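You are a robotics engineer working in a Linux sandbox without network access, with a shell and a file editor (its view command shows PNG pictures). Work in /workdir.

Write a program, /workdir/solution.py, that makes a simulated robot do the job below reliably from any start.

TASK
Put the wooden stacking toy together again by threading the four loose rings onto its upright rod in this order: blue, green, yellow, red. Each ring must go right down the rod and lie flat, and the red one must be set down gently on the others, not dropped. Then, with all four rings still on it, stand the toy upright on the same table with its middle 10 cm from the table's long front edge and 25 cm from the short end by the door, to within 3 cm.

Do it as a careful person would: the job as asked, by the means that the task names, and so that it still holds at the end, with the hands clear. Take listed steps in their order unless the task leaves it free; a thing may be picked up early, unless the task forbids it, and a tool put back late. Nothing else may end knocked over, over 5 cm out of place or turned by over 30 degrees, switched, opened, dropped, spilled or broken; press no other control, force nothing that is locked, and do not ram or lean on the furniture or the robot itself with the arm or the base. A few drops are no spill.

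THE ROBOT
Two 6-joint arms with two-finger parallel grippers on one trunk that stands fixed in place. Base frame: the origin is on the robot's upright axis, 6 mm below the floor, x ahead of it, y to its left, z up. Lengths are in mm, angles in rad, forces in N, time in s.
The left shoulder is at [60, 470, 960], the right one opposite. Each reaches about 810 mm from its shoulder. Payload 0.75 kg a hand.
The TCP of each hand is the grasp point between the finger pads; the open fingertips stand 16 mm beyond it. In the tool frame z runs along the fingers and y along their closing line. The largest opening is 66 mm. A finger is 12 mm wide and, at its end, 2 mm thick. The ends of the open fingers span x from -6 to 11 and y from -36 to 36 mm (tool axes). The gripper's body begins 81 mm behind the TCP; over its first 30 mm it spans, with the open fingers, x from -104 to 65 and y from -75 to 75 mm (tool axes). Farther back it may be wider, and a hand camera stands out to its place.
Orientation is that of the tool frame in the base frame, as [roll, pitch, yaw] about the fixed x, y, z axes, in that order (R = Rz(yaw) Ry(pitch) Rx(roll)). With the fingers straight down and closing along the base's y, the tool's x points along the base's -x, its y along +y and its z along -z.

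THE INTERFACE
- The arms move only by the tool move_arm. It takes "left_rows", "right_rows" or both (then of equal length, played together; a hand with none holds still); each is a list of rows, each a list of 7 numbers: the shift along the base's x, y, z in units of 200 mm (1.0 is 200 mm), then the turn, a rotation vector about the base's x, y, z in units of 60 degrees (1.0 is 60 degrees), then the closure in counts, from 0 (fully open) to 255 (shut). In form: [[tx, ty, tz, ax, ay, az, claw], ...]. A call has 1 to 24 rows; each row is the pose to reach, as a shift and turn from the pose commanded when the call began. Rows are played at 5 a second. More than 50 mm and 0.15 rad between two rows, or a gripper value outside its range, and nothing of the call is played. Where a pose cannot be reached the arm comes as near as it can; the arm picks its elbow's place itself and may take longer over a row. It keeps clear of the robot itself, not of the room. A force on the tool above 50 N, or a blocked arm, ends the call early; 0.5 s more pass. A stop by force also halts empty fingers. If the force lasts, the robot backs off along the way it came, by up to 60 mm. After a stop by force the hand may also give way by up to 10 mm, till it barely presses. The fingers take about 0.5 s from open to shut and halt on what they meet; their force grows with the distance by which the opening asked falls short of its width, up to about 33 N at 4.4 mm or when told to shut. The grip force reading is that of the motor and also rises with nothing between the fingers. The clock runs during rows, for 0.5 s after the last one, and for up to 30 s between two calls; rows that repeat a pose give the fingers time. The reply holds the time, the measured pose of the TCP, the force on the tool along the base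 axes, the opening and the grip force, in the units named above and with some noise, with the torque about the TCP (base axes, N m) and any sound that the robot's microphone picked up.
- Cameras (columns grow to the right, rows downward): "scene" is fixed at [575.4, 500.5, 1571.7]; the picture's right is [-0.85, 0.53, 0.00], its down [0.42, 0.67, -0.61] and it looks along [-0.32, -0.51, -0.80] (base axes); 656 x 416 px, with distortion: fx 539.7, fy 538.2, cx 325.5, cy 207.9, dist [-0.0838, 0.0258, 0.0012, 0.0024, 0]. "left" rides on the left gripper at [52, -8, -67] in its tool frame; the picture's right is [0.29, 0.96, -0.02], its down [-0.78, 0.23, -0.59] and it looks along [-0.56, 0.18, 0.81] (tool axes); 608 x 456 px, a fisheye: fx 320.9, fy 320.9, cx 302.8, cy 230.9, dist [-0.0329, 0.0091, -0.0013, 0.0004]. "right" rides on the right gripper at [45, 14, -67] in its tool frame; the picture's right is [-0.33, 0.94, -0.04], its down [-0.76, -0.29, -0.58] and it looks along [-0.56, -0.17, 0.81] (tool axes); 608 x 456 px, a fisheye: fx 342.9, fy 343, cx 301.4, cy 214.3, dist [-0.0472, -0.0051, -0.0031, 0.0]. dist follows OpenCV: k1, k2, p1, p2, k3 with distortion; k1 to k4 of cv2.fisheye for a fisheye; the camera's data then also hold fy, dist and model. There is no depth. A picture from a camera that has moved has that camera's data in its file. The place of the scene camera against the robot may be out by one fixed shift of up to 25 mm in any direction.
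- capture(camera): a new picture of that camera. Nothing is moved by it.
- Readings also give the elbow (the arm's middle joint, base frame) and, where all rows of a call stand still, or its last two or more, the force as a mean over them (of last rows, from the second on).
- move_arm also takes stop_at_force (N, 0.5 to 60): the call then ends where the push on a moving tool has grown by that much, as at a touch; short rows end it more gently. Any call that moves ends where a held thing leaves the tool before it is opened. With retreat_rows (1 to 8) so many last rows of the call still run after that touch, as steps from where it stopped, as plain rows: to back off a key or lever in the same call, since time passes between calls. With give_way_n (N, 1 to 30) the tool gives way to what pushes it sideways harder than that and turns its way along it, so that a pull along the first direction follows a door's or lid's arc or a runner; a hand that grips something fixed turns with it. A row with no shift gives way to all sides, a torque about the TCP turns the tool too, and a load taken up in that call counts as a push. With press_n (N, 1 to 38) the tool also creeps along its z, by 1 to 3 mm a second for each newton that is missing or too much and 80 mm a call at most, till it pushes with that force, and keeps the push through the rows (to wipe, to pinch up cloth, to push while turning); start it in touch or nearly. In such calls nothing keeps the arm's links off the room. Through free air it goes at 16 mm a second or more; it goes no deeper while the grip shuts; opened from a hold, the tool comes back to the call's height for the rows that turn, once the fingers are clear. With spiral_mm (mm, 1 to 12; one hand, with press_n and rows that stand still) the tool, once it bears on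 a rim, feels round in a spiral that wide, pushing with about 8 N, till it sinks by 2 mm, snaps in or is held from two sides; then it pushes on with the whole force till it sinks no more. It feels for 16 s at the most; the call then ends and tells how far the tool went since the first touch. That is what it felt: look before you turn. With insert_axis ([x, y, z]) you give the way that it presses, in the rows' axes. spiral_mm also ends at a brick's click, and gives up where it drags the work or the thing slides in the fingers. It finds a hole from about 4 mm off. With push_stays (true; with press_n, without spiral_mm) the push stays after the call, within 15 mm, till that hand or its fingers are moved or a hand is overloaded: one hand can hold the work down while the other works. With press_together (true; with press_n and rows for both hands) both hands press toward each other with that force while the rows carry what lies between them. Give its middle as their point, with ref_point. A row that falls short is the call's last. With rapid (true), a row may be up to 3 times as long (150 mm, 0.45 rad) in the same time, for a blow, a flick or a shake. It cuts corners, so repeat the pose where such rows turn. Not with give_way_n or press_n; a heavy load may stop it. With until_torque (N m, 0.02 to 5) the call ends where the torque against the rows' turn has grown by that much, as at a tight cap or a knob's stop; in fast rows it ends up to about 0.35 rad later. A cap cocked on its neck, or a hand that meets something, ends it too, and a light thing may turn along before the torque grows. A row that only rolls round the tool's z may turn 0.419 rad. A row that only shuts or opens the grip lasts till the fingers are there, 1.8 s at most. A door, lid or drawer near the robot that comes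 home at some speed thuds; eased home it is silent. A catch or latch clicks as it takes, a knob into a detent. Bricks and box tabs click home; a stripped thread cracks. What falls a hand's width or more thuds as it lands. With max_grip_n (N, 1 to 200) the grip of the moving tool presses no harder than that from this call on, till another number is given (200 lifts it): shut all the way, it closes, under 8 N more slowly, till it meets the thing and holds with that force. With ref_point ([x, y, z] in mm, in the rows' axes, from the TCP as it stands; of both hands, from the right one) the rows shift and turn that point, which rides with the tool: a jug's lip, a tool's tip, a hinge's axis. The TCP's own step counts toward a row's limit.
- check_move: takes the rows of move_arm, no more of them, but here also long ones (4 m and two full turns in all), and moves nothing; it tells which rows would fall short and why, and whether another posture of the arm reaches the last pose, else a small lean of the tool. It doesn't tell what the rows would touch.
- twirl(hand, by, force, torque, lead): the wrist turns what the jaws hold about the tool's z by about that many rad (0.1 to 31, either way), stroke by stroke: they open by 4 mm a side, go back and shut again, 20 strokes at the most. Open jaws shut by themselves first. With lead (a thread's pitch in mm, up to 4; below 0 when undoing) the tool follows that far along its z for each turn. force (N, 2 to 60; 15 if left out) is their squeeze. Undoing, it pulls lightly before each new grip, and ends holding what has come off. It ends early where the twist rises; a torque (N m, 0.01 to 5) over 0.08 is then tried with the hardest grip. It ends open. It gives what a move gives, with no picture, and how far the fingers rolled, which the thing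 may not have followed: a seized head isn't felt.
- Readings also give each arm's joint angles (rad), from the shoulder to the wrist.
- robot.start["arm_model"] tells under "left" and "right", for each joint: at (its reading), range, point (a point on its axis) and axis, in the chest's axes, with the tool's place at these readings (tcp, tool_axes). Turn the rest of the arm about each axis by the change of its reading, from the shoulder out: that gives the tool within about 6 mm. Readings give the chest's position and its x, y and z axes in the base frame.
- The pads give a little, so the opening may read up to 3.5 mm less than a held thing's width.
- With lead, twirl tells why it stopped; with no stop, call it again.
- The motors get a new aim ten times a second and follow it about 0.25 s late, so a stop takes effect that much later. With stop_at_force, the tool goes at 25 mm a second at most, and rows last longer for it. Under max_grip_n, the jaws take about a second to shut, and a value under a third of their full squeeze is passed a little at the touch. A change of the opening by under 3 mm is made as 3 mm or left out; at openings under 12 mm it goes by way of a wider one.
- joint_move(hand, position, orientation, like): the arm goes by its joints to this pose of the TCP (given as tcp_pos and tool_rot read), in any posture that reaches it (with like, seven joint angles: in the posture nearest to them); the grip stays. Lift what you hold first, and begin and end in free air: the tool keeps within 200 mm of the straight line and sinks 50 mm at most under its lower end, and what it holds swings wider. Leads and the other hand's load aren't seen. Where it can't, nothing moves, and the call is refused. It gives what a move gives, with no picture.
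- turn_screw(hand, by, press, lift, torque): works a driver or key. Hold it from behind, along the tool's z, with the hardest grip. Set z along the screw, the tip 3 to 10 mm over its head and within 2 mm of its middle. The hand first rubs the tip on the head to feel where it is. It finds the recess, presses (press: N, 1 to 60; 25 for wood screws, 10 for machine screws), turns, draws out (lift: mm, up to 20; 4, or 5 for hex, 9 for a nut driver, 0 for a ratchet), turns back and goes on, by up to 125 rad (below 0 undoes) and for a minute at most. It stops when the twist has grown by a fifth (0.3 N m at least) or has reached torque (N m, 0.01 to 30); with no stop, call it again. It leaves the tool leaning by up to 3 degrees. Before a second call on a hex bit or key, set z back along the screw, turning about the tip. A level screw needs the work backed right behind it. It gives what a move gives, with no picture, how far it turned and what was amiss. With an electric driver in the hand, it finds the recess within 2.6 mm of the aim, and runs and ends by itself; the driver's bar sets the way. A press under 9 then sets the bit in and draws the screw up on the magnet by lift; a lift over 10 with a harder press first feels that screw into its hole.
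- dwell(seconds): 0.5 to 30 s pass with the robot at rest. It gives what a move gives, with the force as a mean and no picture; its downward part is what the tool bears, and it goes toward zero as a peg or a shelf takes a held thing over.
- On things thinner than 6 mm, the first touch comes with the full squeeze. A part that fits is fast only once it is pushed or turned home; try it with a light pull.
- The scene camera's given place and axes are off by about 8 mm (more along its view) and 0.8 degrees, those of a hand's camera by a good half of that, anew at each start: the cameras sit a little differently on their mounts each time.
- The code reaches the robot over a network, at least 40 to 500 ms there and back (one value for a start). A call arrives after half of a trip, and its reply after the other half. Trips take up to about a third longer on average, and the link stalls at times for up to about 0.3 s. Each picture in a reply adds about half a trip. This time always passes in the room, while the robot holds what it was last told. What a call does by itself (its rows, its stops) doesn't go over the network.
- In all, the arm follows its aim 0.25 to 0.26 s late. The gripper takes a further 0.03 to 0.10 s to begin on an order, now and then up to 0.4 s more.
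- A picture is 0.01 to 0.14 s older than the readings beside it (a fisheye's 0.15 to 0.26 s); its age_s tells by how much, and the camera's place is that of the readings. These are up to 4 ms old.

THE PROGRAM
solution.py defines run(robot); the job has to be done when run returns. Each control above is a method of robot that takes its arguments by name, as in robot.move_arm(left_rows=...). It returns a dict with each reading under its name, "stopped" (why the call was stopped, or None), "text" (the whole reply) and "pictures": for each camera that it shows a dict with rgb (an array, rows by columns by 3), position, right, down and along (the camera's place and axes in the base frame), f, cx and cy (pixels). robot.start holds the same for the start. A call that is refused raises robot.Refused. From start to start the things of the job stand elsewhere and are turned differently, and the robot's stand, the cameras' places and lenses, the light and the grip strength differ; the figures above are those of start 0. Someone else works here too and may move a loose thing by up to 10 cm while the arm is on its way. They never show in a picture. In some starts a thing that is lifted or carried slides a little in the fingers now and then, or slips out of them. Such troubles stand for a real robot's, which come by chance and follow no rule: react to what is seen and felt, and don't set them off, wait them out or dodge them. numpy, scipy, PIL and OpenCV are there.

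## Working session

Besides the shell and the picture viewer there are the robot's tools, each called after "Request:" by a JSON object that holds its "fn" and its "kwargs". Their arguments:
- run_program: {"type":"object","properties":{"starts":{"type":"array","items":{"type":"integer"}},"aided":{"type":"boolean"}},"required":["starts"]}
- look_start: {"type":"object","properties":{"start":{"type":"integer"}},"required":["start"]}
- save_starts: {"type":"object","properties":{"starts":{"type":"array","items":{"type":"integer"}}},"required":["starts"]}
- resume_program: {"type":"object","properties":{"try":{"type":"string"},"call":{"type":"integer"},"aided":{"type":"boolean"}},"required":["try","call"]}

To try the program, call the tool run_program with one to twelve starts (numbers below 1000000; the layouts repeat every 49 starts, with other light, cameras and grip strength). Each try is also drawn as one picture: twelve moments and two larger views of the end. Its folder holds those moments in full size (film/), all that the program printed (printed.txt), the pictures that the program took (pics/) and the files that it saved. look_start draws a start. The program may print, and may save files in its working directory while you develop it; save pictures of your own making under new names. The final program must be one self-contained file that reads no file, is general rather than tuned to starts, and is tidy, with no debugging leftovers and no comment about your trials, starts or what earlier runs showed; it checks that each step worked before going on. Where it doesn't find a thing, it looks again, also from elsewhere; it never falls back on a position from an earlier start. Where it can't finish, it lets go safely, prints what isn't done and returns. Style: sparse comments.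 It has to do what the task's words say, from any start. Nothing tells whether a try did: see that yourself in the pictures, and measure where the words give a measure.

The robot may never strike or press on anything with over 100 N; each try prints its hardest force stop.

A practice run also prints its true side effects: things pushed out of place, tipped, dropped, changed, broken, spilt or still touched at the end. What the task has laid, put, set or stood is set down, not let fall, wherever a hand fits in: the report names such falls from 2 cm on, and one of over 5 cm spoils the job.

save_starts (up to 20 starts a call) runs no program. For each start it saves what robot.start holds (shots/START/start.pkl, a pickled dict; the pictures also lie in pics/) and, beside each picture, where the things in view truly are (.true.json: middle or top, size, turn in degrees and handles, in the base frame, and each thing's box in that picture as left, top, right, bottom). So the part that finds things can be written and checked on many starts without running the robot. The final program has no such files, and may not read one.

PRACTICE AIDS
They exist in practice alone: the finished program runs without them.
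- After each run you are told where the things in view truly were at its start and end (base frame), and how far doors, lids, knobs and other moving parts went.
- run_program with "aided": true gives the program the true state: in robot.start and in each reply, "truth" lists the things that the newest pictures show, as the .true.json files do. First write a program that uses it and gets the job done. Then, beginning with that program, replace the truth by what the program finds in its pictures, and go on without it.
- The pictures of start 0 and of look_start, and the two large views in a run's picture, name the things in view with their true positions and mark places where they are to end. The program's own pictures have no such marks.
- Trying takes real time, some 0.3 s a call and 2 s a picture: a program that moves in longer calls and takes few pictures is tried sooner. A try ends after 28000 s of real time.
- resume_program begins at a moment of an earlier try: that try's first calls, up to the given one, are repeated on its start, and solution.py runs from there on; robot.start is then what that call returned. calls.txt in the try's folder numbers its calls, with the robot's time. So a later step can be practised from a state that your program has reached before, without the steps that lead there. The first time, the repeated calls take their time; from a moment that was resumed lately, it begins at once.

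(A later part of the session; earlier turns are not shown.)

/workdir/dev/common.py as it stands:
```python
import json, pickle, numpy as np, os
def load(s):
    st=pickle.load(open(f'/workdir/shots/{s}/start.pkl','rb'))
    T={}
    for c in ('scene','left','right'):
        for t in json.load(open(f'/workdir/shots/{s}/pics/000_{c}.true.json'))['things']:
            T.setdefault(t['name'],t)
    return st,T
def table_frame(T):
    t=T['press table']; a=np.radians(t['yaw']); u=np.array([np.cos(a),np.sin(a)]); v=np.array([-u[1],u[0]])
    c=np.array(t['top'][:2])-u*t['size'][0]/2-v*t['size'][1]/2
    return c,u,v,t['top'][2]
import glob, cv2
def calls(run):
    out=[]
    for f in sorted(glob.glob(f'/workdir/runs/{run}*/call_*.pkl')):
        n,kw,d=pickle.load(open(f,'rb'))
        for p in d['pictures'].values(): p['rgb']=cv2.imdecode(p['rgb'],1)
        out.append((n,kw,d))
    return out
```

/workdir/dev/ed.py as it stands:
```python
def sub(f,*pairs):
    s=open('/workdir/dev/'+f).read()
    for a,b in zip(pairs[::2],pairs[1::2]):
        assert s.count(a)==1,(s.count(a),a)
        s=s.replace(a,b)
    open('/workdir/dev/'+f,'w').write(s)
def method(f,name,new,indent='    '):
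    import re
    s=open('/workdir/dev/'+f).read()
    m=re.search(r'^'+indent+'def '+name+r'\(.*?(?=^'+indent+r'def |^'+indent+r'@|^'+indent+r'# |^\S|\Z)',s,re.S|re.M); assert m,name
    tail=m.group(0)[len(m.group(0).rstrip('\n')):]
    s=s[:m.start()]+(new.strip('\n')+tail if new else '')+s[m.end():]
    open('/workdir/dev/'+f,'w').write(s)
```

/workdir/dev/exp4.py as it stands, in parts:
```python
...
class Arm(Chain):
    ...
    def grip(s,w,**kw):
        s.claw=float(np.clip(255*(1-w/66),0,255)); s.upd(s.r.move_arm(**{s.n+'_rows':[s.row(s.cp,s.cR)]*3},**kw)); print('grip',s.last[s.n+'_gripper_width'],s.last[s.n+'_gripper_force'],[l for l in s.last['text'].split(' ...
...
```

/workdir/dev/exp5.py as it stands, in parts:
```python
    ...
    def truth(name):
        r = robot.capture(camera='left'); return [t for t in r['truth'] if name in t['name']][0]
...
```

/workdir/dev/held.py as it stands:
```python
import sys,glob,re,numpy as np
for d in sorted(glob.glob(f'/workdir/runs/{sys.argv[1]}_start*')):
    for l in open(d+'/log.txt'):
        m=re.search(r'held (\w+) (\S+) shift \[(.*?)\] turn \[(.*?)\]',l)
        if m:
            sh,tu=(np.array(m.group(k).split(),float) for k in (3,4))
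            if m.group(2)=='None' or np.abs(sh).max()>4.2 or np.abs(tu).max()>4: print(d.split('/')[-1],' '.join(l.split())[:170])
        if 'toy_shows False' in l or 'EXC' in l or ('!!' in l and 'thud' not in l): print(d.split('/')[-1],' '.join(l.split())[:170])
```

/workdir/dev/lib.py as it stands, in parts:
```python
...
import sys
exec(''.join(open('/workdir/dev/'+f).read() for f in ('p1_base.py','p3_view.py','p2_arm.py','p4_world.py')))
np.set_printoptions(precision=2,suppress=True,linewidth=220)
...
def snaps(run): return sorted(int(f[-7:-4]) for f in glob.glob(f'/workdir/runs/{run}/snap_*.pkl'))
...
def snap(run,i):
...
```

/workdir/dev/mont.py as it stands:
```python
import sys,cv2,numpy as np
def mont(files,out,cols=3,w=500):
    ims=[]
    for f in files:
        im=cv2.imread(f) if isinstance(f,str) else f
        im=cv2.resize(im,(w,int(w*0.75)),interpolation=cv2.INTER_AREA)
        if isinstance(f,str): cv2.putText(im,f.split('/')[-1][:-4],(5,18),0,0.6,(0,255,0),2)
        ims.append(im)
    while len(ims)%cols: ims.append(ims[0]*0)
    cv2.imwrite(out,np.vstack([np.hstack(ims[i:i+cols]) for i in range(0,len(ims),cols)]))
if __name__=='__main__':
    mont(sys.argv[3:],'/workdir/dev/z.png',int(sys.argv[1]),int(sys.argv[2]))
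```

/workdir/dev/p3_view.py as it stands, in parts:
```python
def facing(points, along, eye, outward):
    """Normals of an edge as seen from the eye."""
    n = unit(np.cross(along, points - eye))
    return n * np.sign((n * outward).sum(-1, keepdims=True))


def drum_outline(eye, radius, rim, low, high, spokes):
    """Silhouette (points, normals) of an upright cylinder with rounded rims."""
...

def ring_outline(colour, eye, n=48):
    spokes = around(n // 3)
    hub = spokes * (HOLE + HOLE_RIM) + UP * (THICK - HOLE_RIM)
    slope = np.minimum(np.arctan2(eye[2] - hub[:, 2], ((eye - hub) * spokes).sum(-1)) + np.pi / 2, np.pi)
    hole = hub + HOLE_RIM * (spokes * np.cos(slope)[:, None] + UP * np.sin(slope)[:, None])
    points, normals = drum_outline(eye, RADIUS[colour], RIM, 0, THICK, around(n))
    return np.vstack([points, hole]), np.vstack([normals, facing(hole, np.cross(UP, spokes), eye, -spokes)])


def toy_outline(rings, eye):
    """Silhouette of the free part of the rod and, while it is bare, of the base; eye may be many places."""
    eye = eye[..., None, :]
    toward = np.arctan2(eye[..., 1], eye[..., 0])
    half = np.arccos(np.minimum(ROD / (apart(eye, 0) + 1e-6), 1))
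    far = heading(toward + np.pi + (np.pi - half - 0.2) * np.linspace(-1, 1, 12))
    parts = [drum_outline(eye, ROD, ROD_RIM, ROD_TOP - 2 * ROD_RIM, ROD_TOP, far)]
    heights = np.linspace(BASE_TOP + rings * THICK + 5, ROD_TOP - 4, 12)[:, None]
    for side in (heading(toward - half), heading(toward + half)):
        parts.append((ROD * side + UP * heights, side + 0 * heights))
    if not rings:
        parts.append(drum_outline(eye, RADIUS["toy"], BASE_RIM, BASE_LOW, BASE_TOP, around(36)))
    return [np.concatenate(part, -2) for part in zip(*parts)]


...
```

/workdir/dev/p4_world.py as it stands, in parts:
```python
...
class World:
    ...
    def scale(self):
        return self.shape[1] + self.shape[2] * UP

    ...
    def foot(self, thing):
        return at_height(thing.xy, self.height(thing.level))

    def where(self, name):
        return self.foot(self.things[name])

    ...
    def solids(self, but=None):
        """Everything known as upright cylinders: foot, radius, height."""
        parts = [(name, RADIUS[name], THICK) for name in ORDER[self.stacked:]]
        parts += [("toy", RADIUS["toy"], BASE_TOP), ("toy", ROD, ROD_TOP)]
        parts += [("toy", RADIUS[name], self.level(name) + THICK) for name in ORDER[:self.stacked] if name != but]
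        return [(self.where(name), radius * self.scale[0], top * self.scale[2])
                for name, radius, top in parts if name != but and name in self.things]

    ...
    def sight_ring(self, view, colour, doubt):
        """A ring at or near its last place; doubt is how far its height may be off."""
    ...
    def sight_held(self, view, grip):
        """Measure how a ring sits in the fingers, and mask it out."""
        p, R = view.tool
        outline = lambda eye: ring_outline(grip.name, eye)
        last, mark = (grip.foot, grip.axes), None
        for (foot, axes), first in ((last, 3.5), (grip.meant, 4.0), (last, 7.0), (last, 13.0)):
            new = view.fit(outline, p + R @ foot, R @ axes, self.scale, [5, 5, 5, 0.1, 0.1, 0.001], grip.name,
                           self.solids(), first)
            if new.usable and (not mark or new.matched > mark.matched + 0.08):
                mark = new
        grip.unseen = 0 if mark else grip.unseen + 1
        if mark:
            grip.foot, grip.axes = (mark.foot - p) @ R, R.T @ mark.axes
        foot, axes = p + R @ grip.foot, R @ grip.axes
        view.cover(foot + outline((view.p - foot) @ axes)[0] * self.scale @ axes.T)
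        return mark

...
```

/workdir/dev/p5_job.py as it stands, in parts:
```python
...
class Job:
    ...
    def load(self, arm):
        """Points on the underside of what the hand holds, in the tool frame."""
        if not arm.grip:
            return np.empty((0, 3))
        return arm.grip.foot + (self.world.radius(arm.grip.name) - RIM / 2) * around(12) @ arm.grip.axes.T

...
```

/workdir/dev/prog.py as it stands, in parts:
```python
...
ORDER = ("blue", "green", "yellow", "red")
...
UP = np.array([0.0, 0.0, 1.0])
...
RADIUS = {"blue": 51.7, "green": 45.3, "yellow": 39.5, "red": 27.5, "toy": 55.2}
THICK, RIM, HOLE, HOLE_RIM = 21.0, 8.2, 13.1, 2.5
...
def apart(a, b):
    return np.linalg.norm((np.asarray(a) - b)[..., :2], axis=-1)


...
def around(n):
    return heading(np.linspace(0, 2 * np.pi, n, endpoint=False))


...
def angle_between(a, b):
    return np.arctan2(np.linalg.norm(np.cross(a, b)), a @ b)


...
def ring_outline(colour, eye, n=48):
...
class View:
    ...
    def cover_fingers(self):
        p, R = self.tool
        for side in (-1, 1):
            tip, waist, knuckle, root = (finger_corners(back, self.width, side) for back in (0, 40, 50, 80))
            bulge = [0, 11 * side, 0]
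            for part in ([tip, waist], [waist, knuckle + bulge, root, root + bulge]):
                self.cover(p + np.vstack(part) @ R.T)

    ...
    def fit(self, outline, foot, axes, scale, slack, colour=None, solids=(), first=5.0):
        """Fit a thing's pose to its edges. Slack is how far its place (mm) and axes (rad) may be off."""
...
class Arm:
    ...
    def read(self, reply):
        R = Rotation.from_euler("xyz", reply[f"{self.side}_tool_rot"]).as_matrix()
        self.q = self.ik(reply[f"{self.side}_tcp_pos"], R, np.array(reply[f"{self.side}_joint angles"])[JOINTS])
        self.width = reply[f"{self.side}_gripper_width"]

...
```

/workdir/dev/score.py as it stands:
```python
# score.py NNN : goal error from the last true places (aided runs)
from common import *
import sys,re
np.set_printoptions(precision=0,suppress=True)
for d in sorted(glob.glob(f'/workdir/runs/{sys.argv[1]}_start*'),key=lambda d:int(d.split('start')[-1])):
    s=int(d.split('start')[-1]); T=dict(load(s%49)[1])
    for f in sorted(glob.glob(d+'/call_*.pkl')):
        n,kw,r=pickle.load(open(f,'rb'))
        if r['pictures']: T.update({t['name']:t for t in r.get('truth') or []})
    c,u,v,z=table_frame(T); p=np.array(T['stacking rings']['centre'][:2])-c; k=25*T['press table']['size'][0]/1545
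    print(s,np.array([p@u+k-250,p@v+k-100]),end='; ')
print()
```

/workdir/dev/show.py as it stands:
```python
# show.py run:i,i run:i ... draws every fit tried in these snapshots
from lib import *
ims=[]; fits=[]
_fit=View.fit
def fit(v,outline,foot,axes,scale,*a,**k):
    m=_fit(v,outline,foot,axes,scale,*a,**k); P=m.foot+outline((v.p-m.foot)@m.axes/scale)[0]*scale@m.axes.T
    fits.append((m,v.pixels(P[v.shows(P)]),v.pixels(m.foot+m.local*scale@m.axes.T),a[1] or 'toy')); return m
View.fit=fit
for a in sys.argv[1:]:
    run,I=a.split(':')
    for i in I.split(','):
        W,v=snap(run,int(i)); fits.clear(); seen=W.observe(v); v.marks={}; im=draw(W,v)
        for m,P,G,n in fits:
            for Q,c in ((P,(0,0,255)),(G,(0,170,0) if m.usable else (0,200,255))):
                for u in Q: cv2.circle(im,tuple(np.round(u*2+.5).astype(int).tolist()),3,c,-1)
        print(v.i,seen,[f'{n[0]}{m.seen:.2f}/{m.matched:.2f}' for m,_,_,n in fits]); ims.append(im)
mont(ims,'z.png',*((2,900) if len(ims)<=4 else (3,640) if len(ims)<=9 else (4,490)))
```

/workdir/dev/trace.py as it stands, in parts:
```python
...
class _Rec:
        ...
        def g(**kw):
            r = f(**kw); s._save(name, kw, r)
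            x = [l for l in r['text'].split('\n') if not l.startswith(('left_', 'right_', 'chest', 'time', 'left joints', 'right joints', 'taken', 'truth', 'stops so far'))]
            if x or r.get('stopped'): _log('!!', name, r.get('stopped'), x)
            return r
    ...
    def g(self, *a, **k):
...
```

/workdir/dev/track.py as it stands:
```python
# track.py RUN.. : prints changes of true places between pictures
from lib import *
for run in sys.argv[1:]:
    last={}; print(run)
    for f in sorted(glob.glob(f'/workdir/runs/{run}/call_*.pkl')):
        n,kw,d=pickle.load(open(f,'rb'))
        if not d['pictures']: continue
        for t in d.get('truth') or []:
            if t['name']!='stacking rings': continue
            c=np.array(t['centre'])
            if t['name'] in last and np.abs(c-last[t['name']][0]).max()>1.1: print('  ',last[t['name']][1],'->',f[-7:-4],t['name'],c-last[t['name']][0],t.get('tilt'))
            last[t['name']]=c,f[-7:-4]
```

View /workdir/dev/z.png

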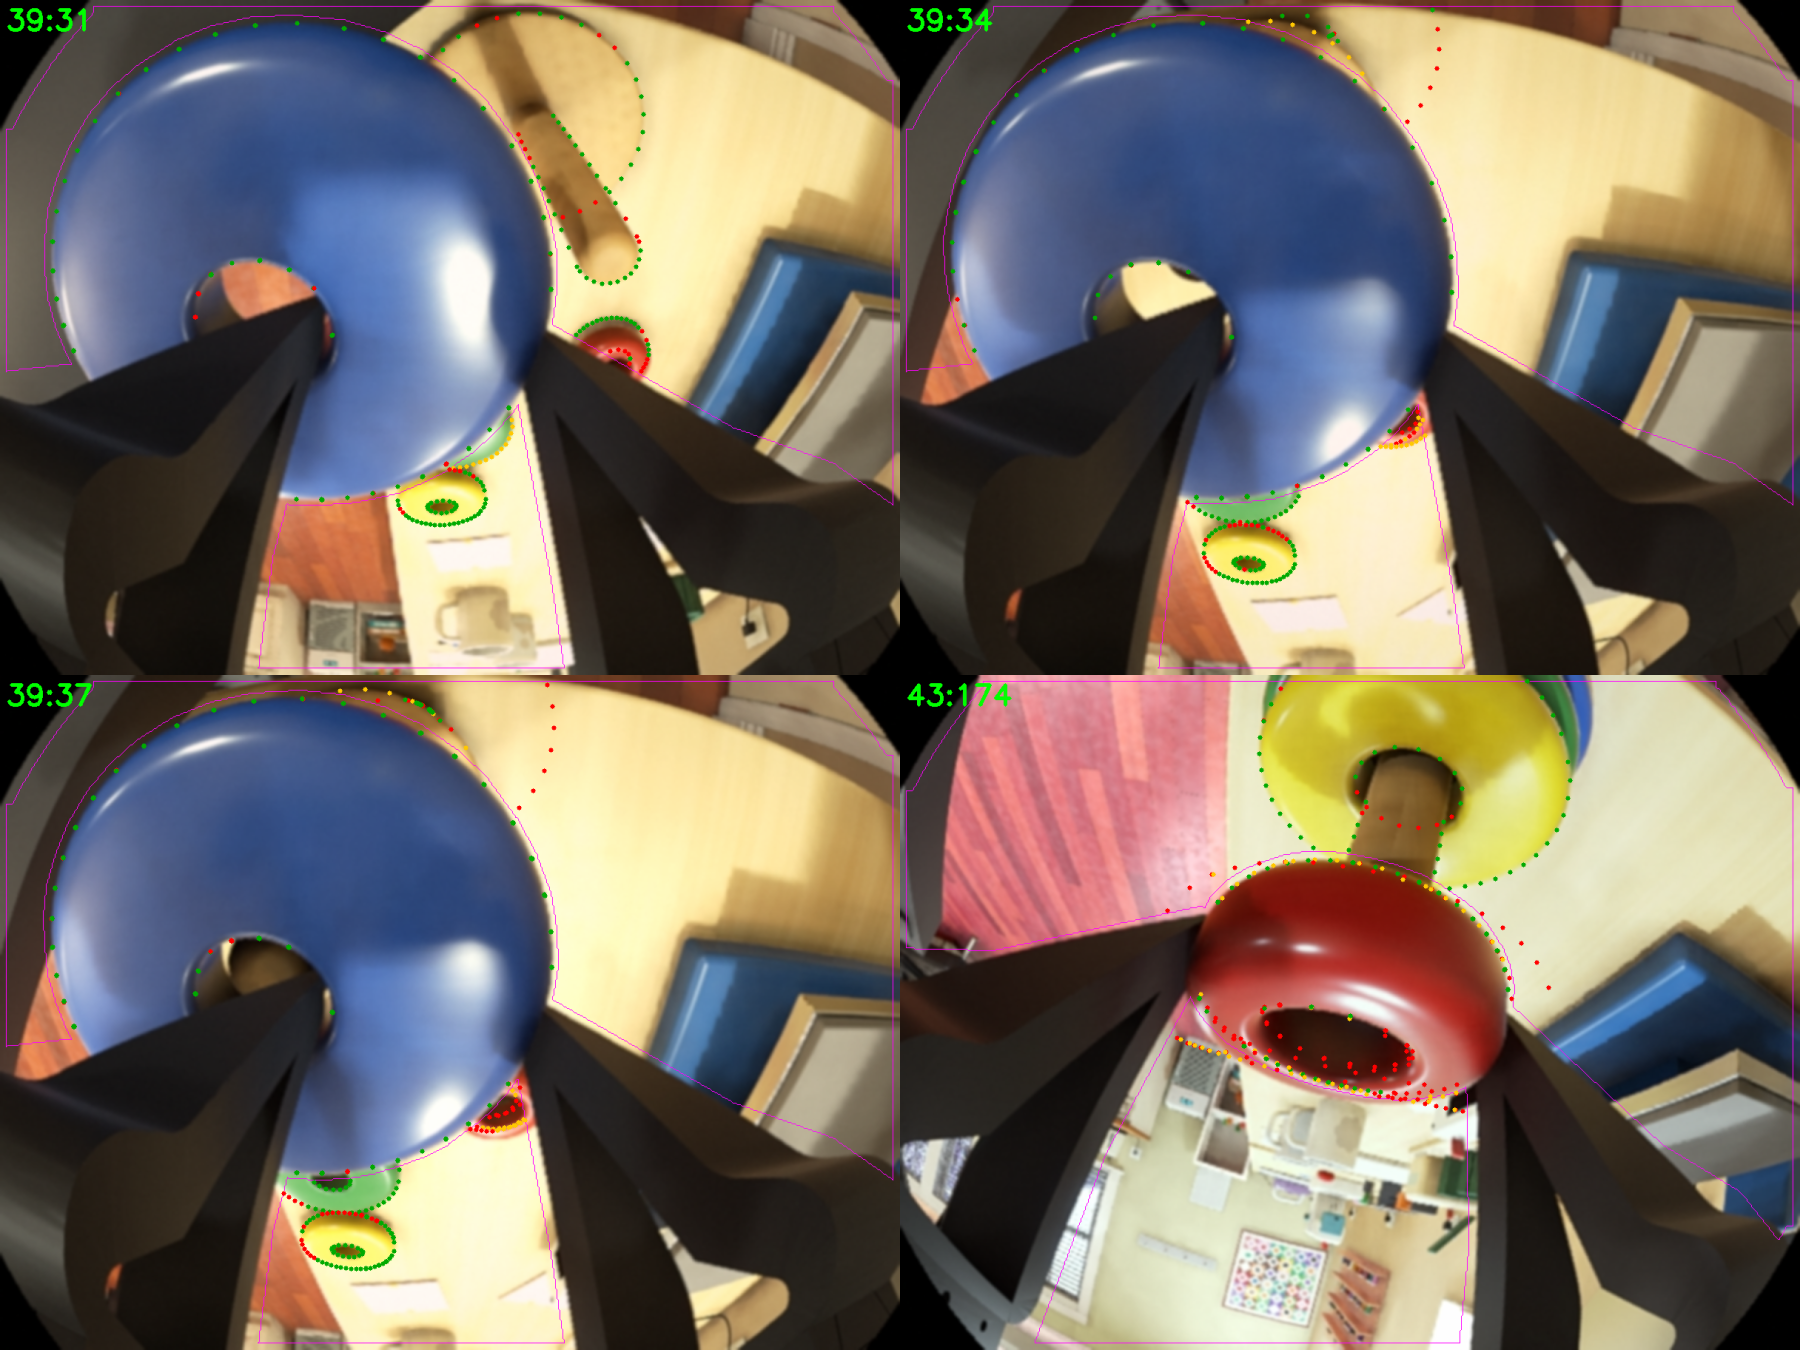

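```bash
cd /workdir/dev && python3 score.py 021; python3 held.py 021 | cut -c1-170; grep "hangs True" ../runs/021_*/log.txt; grep -B28 -A1 "EXC" ../runs/021_start700727/log.txt | grep -v held | cut -c1-170
```

```text
46 [ 3. -0.]; 47 [ 9. -7.]; 48 [  9. -11.]; 1001 [7. 1.]; 2013 [ 5. -5.]; 3027 [ 8. -4.]; 4040 [ 2. -0.]; 50505 [7. 1.]; 60616 [ 9. -6.]; 700727 [ 9. -3.]; 800838 [ 4. -1.]; 900949 [4. 1.]; 
021_start47 [ 24 43] EXC Trouble('the blue ring has moved')
021_start48 [168 280] held red 0.88/0.55 shift [-0.1 2.4 1.6] turn [-6.8 5. 2.6] tip 4.9 w 56.6 err [-0.4 -0.2 -0.9] tilt 1 8.5 to rod [59. 54. 25.5]
021_start700727 [ 53 92] EXC Trouble('the rod was not seen')
[ 27    52]   open_to 0 -> 38.6
[ 28    54]   go l [393.1  29.9 796.4] err [2.6 0.3 2.5] [-0.2 -0.2  0.5] w 38.6
[ 28    54]  thread left
[ 28    54]   aim_at_rod left
[ 31    59]    see l y0.42/0.85[-11.6  -0.7] [730.8 100.   -0.5]
[ 33    62]    see l y0.27/0.94[-11.6  -0.7] [730.8 100.   -0.5]
[ 35    64]    see l  [730.8 100.   -0.5]
[ 37    67]    see l  [730.8 100.   -0.5]
[ 39    70]    see l y0.84/0.65[-11.6  -0.8] [730.8 100.   -0.5]
[ 41    74]    see l g0.36/0.96[-11.   -1.7] [730.8 100.   -0.5]
[ 43    77]    see l y0.38/0.75[-11.5  -0.8] [730.8 100.   -0.5]
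[ 45    79]    see l  [730.8 100.   -0.5]
[ 47    82]    see l  [730.8 100.   -0.5]
[ 49    85]    see l g0.27/1.00[-10.9  -1.7] [730.8 100.   -0.5]
[ 51    88]    see l y0.81/0.63[-11.5  -0.7] [730.8 100.   -0.5]
[ 53    92]    see l g0.38/0.96[-10.9  -1.6] [730.8 100.   -0.5]
[ 53    92]    EXC Trouble('the rod was not seen')
[ 53    92] let_go
```

```bash
cd /workdir/dev && python3 track.py 021_start700727 | head -5; python3 show.py 021_start700727:31,33,35,37,39,41 021_start48:168
```

```text
021_start700727
   019 -> 024 stacking rings [85. 52.  0.] 0
   198 -> 204 stacking rings [ 2. -1.  0.] 0
   210 -> 222 stacking rings [  63. -183.    0.] 0
700727:31 {'blue'} ['b0.66/0.90', 'b0.66/0.90', 'b0.66/0.93', 'b0.66/0.90', 'g0.11/1.00', 'g0.11/1.00', 'y0.42/0.85', 'y0.42/0.85', 'r0.06/0.00', 't0.10/0.71']
700727:33 {'blue'} ['b0.66/0.93', 'b0.66/0.93', 'b0.66/0.95', 'b0.66/0.95', 'y0.27/0.94', 'y0.27/0.94', 'r0.06/0.00', 't0.15/0.73']
700727:35 {'blue'} ['b0.66/0.90', 'b0.66/0.88', 'b0.66/0.88', 'b0.66/0.86', 'y0.14/0.78', 'y0.14/0.78', 't0.14/0.70']
700727:37 {'blue'} ['b0.66/0.95', 'b0.66/0.95', 'b0.66/0.95', 'b0.66/0.95', 'g0.25/1.00', 'g0.25/1.00', 'y0.09/1.00', 't0.19/0.79']
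700727:39 {'blue'} ['b0.66/0.93', 'b0.66/0.93', 'b0.66/0.93', 'b0.66/0.90', 'g0.19/1.00', 'g0.19/1.00', 'y0.84/0.65', 'y0.84/0.65', 't0.12/0.56']
700727:41 {'blue'} ['b0.66/0.93', 'b0.66/0.93', 'b0.66/0.93', 'b0.66/0.93', 'g0.36/0.96', 'g0.36/0.96', 'y0.14/0.67', 'y0.14/0.67', 'r0.03/0.50', 't0.19/0.93']
48:168 {'toy', 'yellow', 'red'} ['r0.88/0.54', 'r0.88/0.55', 'r0.89/0.51', 'r0.88/0.49', 'y0.59/0.80', 'y0.59/0.80', 't1.00/0.81']
```

View /workdir/dev/z.png

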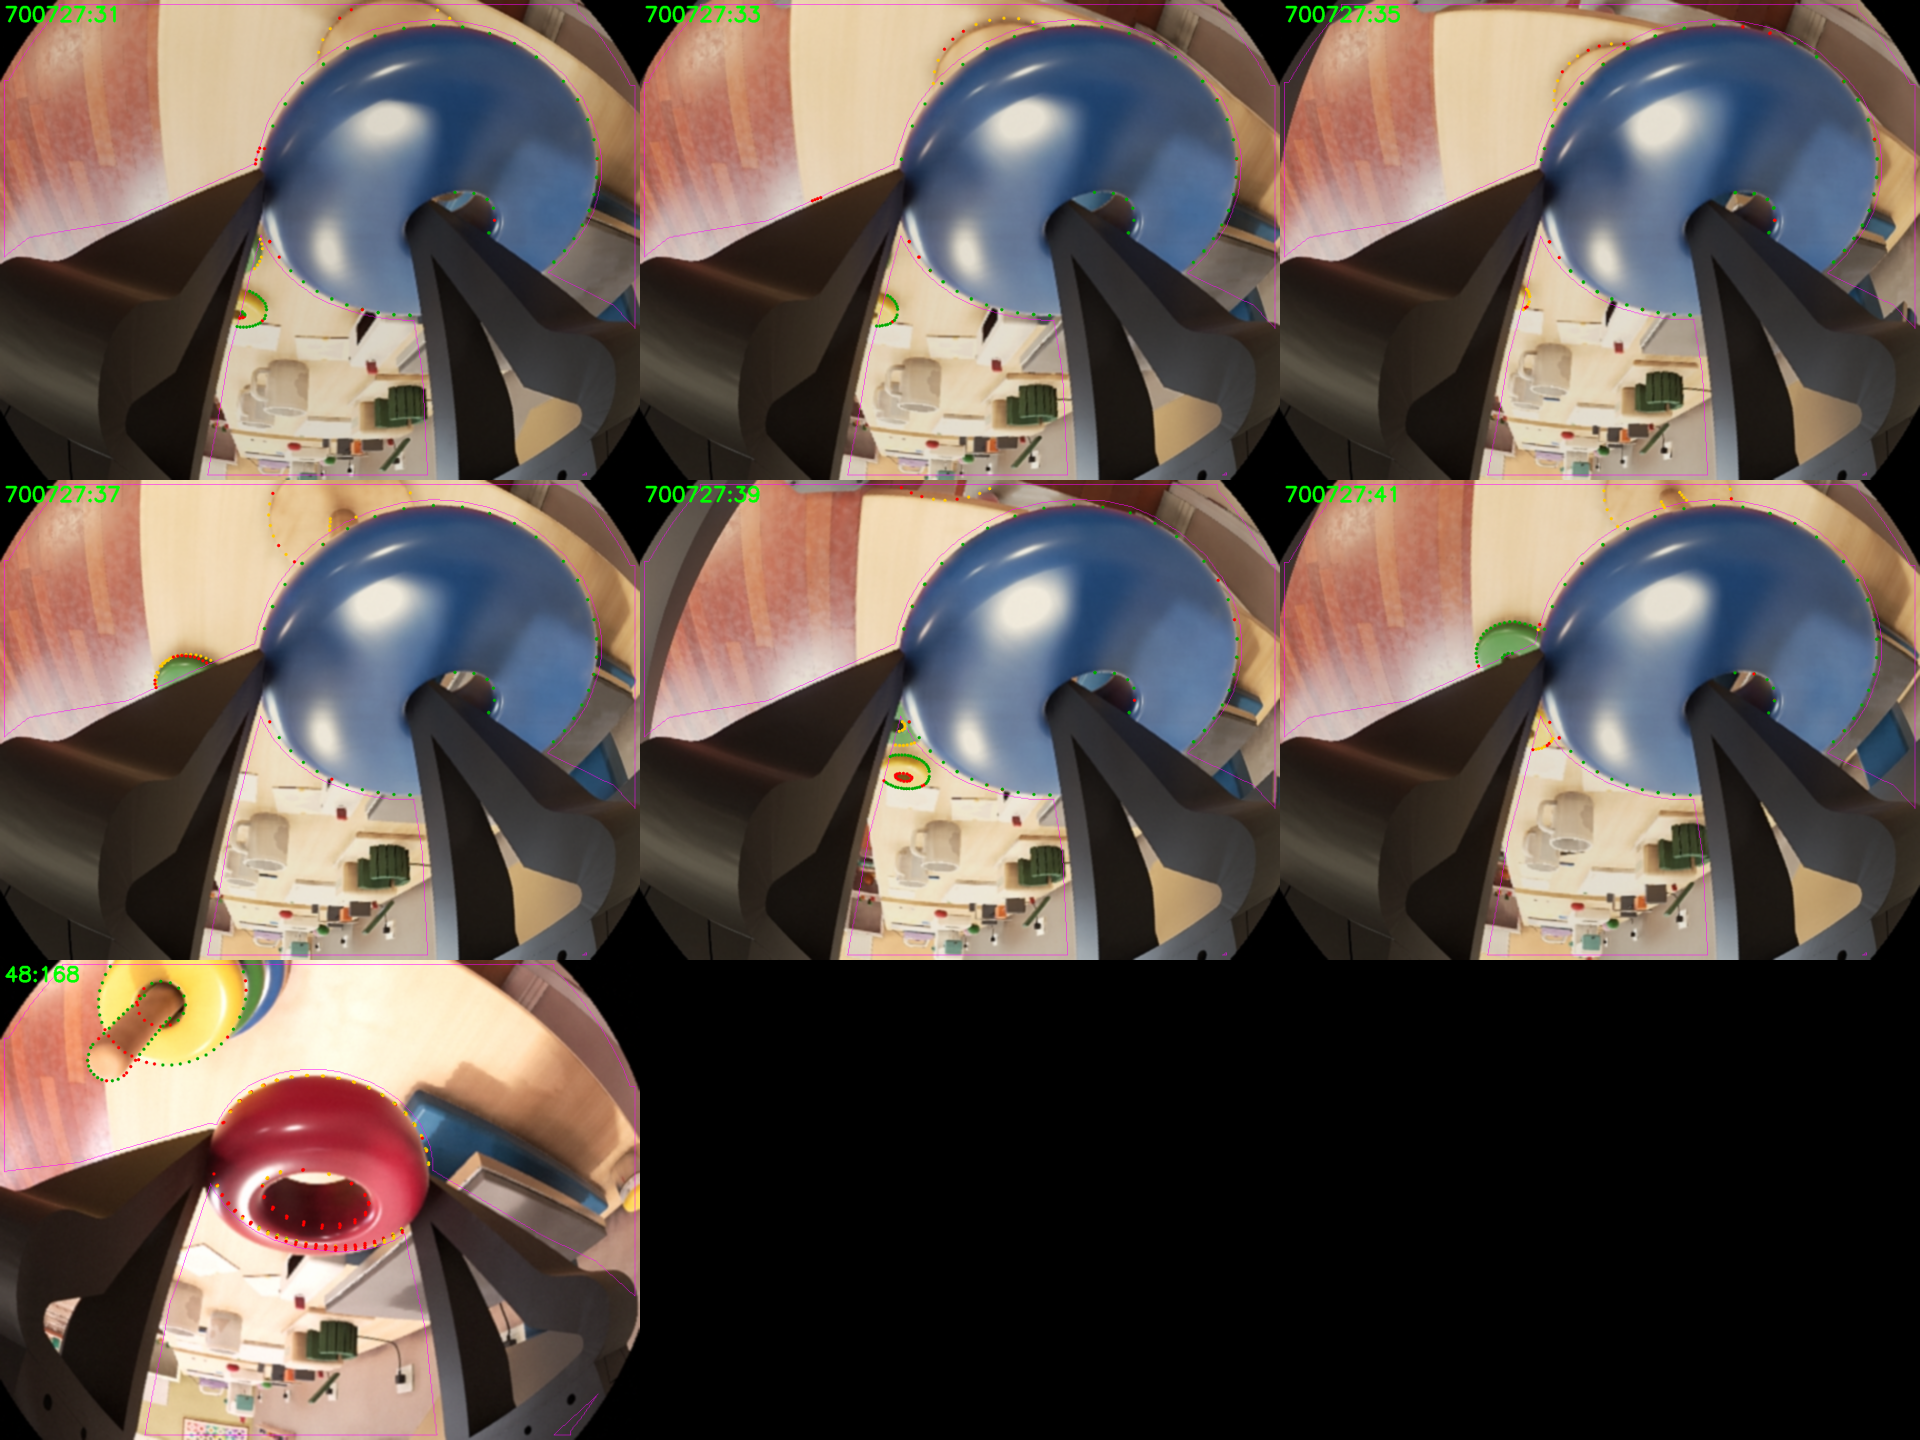

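```bash
cd /workdir/dev && cat > t13.py <<'E'
import lib
from lib import *
from multiprocessing import Pool
def job(run):
    out=[]
    for i in snaps(run):
        s=pickle.load(open(f'/workdir/runs/{run}/snap_{i:03d}.pkl','rb'))
        if not s['grip'] or s['grip']['name']=='toy': continue
        W,v=snap(run,i); g=v.arm.grip; v.cover_fingers(); p,R=v.tool; row=[]
        for rim in (4,5,6,7,8.2,9.3):
            lib.RIM=rim
            m=v.fit(lambda eye:ring_outline(g.name,eye),p+R@g.meant[0],R@g.meant[1],W.scale,[5,5,5,.1,.1,.001],g.name,W.solids(),4.0)
            t=v.truth.get(g.name)
            row.append((m.matched,abs(np.degrees(angle_between(m.axes[:,2],UP))-t['tilt']),m.foot[2]+10.5*W.scale[2]-t['centre'][2]))
        out.append((g.name,np.degrees(g.tilt),np.array(row)))
    return out
if __name__=='__main__':
    runs=[f.split('/')[-1] for f in sorted(glob.glob('/workdir/runs/02[01]_*'))]
    R=sum(Pool(4).map(job,runs),[])
    for n in ORDER:
        for lo,hi in((0,17),(17,50)):
            A=np.array([r[2] for r in R if r[0]==n and lo<=r[1]<hi])
            if len(A): print(n,lo,len(A),'match',A[...,0].mean(0),'min',A[...,0].min(0),'tilt',A[...,1].mean(0),'z',A[...,2].mean(0))
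E
nproc; time python3 t13.py
```

```text
2
blue 0 89 match [0.8  0.84 0.89 0.91 0.91 0.9 ] min [0.57 0.61 0.6  0.64 0.77 0.71] tilt [0.94 0.77 0.61 0.57 0.47 0.42] z [-2.45 -2.01 -1.52 -0.96 -0.37  0.15]
green 0 76 match [0.84 0.88 0.92 0.94 0.94 0.94] min [0.75 0.79 0.83 0.81 0.83 0.79] tilt [0.86 0.78 0.68 0.56 0.47 0.53] z [-2.23 -1.58 -0.96 -0.36  0.33  0.88]
green 17 3 match [0.87 0.87 0.88 0.89 0.92 0.92] min [0.84 0.84 0.86 0.86 0.88 0.9 ] tilt [0.86 0.78 0.75 0.7  0.45 0.16] z [-1.84 -1.25 -0.66 -0.13  0.49  0.99]
yellow 0 59 match [0.84 0.89 0.93 0.95 0.96 0.96] min [0.74 0.8  0.85 0.85 0.89 0.9 ] tilt [1.   0.84 0.74 0.69 0.51 0.42] z [-2.68 -1.94 -1.25 -0.59  0.12  0.75]
yellow 17 31 match [0.82 0.84 0.87 0.91 0.94 0.94] min [0.73 0.74 0.79 0.75 0.85 0.79] tilt [1.09 0.99 0.88 0.78 0.62 0.49] z [-2.5  -1.87 -1.27 -0.7  -0.06  0.47]
red 0 80 match [0.77 0.79 0.82 0.81 0.81 0.79] min [0.65 0.67 0.74 0.74 0.74 0.71] tilt [0.81 0.74 0.67 0.6  0.55 0.58] z [-3.19 -2.24 -1.34 -0.5   0.46  1.35]
red 17 16 match [0.67 0.69 0.71 0.7  0.69 0.68] min [0.5  0.54 0.54 0.58 0.54 0.55] tilt [1.37 1.23 1.06 1.49 1.17 1.69] z [-2.56 -1.78 -1.03 -0.4   0.31  0.75]
real	0m17.094s
user	0m33.066s
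sys	0m0.252s
```

```bash
cd /workdir/dev && python3 show.py 021_start48:168 020_start43:174 && python3 - <<'E'
import cv2
im=cv2.imread('z.png'); print(im.shape)
a=im[120:460,260:650]; b=im[150:490,1150:1540]
cv2.imwrite('z.png',cv2.resize(cv2.hconcat([a,b]),None,fx=2,fy=2,interpolation=cv2.INTER_CUBIC))
E
grep "held red" ../runs/021_start48/log.txt ../runs/020_start43/log.txt | cut -c1-200
```

```text
48:168 {'red', 'yellow', 'toy'} ['r0.88/0.54', 'r0.88/0.55', 'r0.89/0.51', 'r0.88/0.49', 'y0.59/0.80', 'y0.59/0.80', 't1.00/0.81']
43:174 {'red', 'yellow'} ['r0.89/0.60', 'r0.89/0.54', 'r0.89/0.60', 'r0.92/0.42', 'y0.62/0.93', 'y0.62/0.93', 't0.28/0.90']
(675, 1800, 3)
../runs/021_start48/log.txt:[168   280]    held red 0.88/0.55 shift [-0.1  2.4  1.6] turn [-6.8  5.   2.6] tip 4.9 w 56.6 err [-0.4 -0.2 -0.9] tilt 1 8.5 to rod [59.  54.  25.5]
../runs/021_start48/log.txt:[171   284]    held red 0.86/0.75 shift [-1.4 -0.1 -0.6] turn [-0.9 -0.3  0.4] tip 2.4 w 56.6 err [-2.6 -0.5  1.2] tilt 9 8.2 to rod [-1.  -1.  12.5]
../runs/021_start48/log.txt:[174   289]   held red 0.86/0.75 shift [-1.3 -0.3 -0.8] turn [ 0.1 -0.2 -0.1] tip 2.3 w 56.6 err [-2.4 -0.1  1.6] tilt 1 1.0 to rod [  0.   -1.  -11.5]
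../runs/021_start48/log.txt:[176   293]   held red 0.62/0.70 shift [-0.6 -0.4 -1.5] turn [ 0.1  0.4 -0. ] tip 1.8 w 56.6 err [-1.9 -0.3  2.3] tilt 0 0.7 to rod [ -1.    0.  -52.5]
../runs/020_start43/log.txt:[168   315]    held red 0.89/0.56 shift [-0.   0.7  1.2] turn [-2.  4.  1.] tip 4.5 w 57.5 err [-1.4  2.9 -1.4] tilt 1 4.5 to rod [65.  50.  25.5]
../runs/020_start43/log.txt:[171   320]    held red 0.89/0.56 shift [-0.1  0.2  1.5] turn [-0.4  4.   0.2] tip 4.6 w 57.5 err [-1.9  2.6 -1.3] tilt 5 2.0 to rod [ 1.   0.  12.5]
../runs/020_start43/log.txt:[174   325]   held red 0.89/0.60 shift [-0.1  0.4  1.5] turn [-1.2  4.1  0.6] tip 4.6 w 57.5 err [-1.2  2.6 -1.8] tilt 4 0.8 to rod [-1.  -1.  -9.5]
../runs/020_start43/log.txt:[176   330]   held red 0.69/0.70 shift [-0.7  0.  -0.6] turn [ 0.2 -0.3 -0.1] tip 2.6 w 57.5 err [-2.8  3.5  0.3] tilt 4 4.5 to rod [  1.    0.  -49.5]
```

View /workdir/dev/z.png

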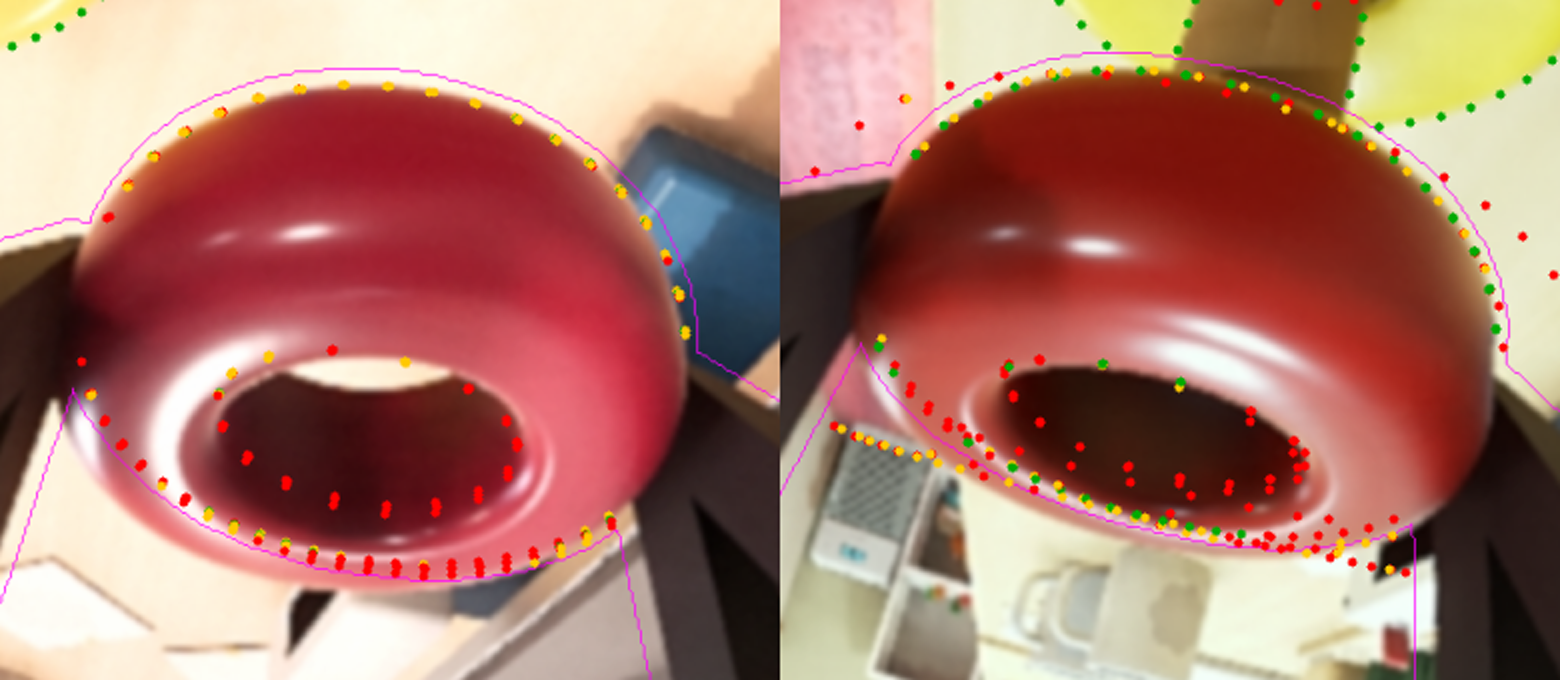

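```bash
cd /workdir/dev && cat > t13.py <<'E'
import lib
from lib import *
from multiprocessing import Pool
src=open('p3_view.py').read(); f=src[src.index('def ring_outline'):src.index('def toy_outline')].replace('np.pi / 2, np.pi)','np.pi / 2, CAP)')
exec(f,lib.__dict__)
def job(run):
    out=[]
    for i in snaps(run):
        s=pickle.load(open(f'/workdir/runs/{run}/snap_{i:03d}.pkl','rb'))
        if not s['grip'] or s['grip']['name']=='toy':
            if i<20 or i%2: continue
            W,v=snap(run,i); v.cover_fingers()
            for c in ORDER[max(W.stacked-1,0):]:
                if c not in W.things: continue
                row=[]
                for cap in (1,.85,.75):
                    lib.CAP=cap*np.pi
                    m=v.fit(lambda eye:lib.ring_outline(c,eye),W.where(c),np.eye(3),W.scale,[12,12,2,.002,.002,.001],c,W.solids(but=c)); row+=[(m.matched,0,m.foot[2]-W.where(c)[2])]*2
                if m.seen>.5 and m.matched>.5: out.append((c,-1,np.array(row)))
            continue
        W,v=snap(run,i); g=v.arm.grip; v.cover_fingers(); p,R=v.tool; row=[]
        for cap in (1,.85,.75):
          for first in (1.5,4):
            lib.CAP=cap*np.pi
            m=v.fit(lambda eye:lib.ring_outline(g.name,eye),p+R@g.meant[0],R@g.meant[1],W.scale,[5,5,5,.1,.1,.001],g.name,W.solids(),first)
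            t=v.truth.get(g.name)
            row.append((m.matched,abs(np.degrees(angle_between(m.axes[:,2],UP))-t['tilt']),m.foot[2]+10.5*W.scale[2]-t['centre'][2]))
        out.append((g.name,np.degrees(g.tilt),np.array(row)))
    return out
if __name__=='__main__':
    runs=[f.split('/')[-1] for f in sorted(glob.glob('/workdir/runs/02[01]_*'))]
    R=sum(Pool(2).map(job,runs),[])
    for n in ORDER:
        for lo,hi in((-2,0),(0,17),(17,50)):
            A=np.array([r[2] for r in R if r[0]==n and lo<=r[1]<hi])
            if len(A): print(n,lo,len(A),'match',A[...,0].mean(0),'min',A[...,0].min(0),'tilt',A[...,1].mean(0),'z',A[...,2].mean(0)[1::2])
E
time python3 t13.py
```

```text
blue -2 59 match [0.91 0.91 0.91 0.91 0.88 0.88] min [0.78 0.78 0.8  0.8  0.74 0.74] tilt [0. 0. 0. 0. 0. 0.] z [-0.72 -0.74 -0.74]
blue 0 89 match [0.91 0.91 0.89 0.89 0.88 0.88] min [0.73 0.77 0.66 0.57 0.68 0.52] tilt [0.5  0.47 0.51 0.49 0.52 0.55] z [-0.37 -0.38 -0.34]
green -2 103 match [0.89 0.89 0.87 0.87 0.84 0.84] min [0.68 0.68 0.66 0.66 0.68 0.68] tilt [0. 0. 0. 0. 0. 0.] z [0.1  0.03 0.01]
green 0 76 match [0.94 0.94 0.92 0.93 0.9  0.89] min [0.83 0.83 0.78 0.77 0.77 0.77] tilt [0.46 0.47 0.45 0.46 0.45 0.45] z [0.33 0.31 0.32]
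green 17 3 match [0.9  0.92 0.92 0.91 0.93 0.93] min [0.88 0.88 0.9  0.88 0.9  0.88] tilt [0.46 0.45 0.43 0.45 0.43 0.39] z [0.49 0.49 0.48]
yellow -2 149 match [0.89 0.89 0.88 0.88 0.84 0.84] min [0.44 0.44 0.5  0.5  0.52 0.52] tilt [0. 0. 0. 0. 0. 0.] z [-0.06 -0.2  -0.23]
yellow 0 59 match [0.96 0.96 0.95 0.95 0.92 0.92] min [0.9  0.89 0.89 0.89 0.84 0.84] tilt [0.52 0.51 0.52 0.51 0.54 0.53] z [0.12 0.1  0.12]
yellow 17 31 match [0.92 0.94 0.92 0.93 0.88 0.89] min [0.74 0.85 0.64 0.76 0.7  0.8 ] tilt [0.69 0.62 0.68 0.61 0.68 0.62] z [-0.06 -0.09 -0.06]
red -2 215 match [0.89 0.89 0.88 0.88 0.87 0.87] min [0.56 0.56 0.56 0.56 0.56 0.56] tilt [0. 0. 0. 0. 0. 0.] z [-0.16 -0.21 -0.25]
red 0 80 match [0.78 0.81 0.77 0.8  0.76 0.79] min [0.42 0.74 0.38 0.66 0.32 0.69] tilt [0.78 0.55 1.   0.53 1.14 0.54] z [0.46 0.46 0.52]
red 17 16 match [0.71 0.69 0.72 0.7  0.72 0.69] min [0.51 0.54 0.51 0.49 0.54 0.49] tilt [0.52 1.17 0.52 1.33 0.49 1.38] z [0.31 0.28 0.31]
real	0m29.517s
user	0m53.976s
sys	0m0.513s
```

```bash
cd /workdir/dev && cat > e7.py <<'E'
from ed import *
method('p3_view.py','ring_outline','''
def ring_outline(colour, eye, n=48):
    """Outer silhouette and the hole's rim, without the far side of that where it is seen at a slant."""
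    spokes = around(n // 3)
    hub = spokes * (HOLE + HOLE_RIM) + UP * (THICK - HOLE_RIM)
    elevation = np.arctan2(eye[2] - hub[:, 2], ((eye - hub) * spokes).sum(-1))
    slope = np.minimum(elevation + np.pi / 2, np.pi)[:, None]
    hole = hub + HOLE_RIM * (spokes * np.cos(slope) + UP * np.sin(slope))
    inward = facing(hole, np.cross(UP, spokes), eye, -spokes)
    points, normals = drum_outline(eye, RADIUS[colour], RIM, 0, THICK, around(n))
    return np.vstack([points, hole[elevation < 2.4]]), np.vstack([normals, inward[elevation < 2.4]])
''','')
sub('p4_world.py','((last, 3.5), (grip.meant, 4.0),','((last, 3.5), (grip.meant, 1.5), (grip.meant, 4.0),')
E
python3 e7.py; cat > t14.py <<'E'
from lib import *
from multiprocessing import Pool
def job(run):
    out=[]
    for i in snaps(run):
        if i<20 or i%2: continue
        W,v=snap(run,i); v.cover_fingers()
        if v.arm.grip: continue
        for c in ORDER[max(W.stacked-1,0):]:
            if c not in W.things or c not in v.truth or apart(W.where(c),np.array(v.truth[c]['centre']))>40: continue
            l=W.things[c].level
            for d in (0,12.5,-10):
                W.things[c].level=l+d
                m=W.sight_ring(v,c,2.0)
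                if m: out.append((ORDER.index(c),d,m.foot[2]-W.where(c)[2],m.seen,m.matched,m.clear))
            W.things[c].level=l
    return out
if __name__=='__main__':
    runs=[f.split('/')[-1] for f in sorted(glob.glob('/workdir/runs/021_*'))]
    R=np.array(sum(Pool(2).map(job,runs),[]),float)
    for k in range(4):
        for d in (0,12.5,-10):
            A=R[(R[:,0]==k)&(R[:,1]==d)]
            print(ORDER[k],d,len(A),'dz pct',np.percentile(A[:,2],[0,5,50,95,100]),'match',A[:,4].mean().round(2),'clear',A[:,5].mean().round(2))
E
time python3 t14.py
```

```text
blue 0 29 dz pct [-4.53 -2.81 -0.52  1.1   2.44] match 0.91 clear 1.0
blue 12.5 28 dz pct [-16.7  -15.43  -9.79  -2.72  -1.13] match 0.85 clear 0.86
blue -10 28 dz pct [1.59 4.26 7.48 9.65 9.82] match 0.88 clear 0.93
green 0 64 dz pct [-5.85 -3.39  0.2   2.73  3.  ] match 0.88 clear 0.89
green 12.5 61 dz pct [-17.11 -15.06  -6.82  -0.48   0.52] match 0.84 clear 0.87
green -10 58 dz pct [-0.01  0.45  6.7  10.39 10.66] match 0.86 clear 0.83
yellow 0 80 dz pct [-5.13 -3.64 -0.19  2.62  3.57] match 0.89 clear 0.91
yellow 12.5 56 dz pct [-14.31 -12.72  -6.23  -0.81   1.41] match 0.84 clear 0.86
yellow -10 78 dz pct [-0.03  1.33  4.73 10.53 11.63] match 0.87 clear 0.9
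red 0 118 dz pct [-2.23 -1.42 -0.15  1.47  4.72] match 0.9 clear 0.92
red 12.5 114 dz pct [-13.94 -11.68  -4.41  -0.95   0.44] match 0.82 clear 0.82
red -10 114 dz pct [-0.69  1.09  3.65 10.75 11.49] match 0.88 clear 0.88
real	0m30.943s
user	0m53.313s
sys	0m6.604s
```

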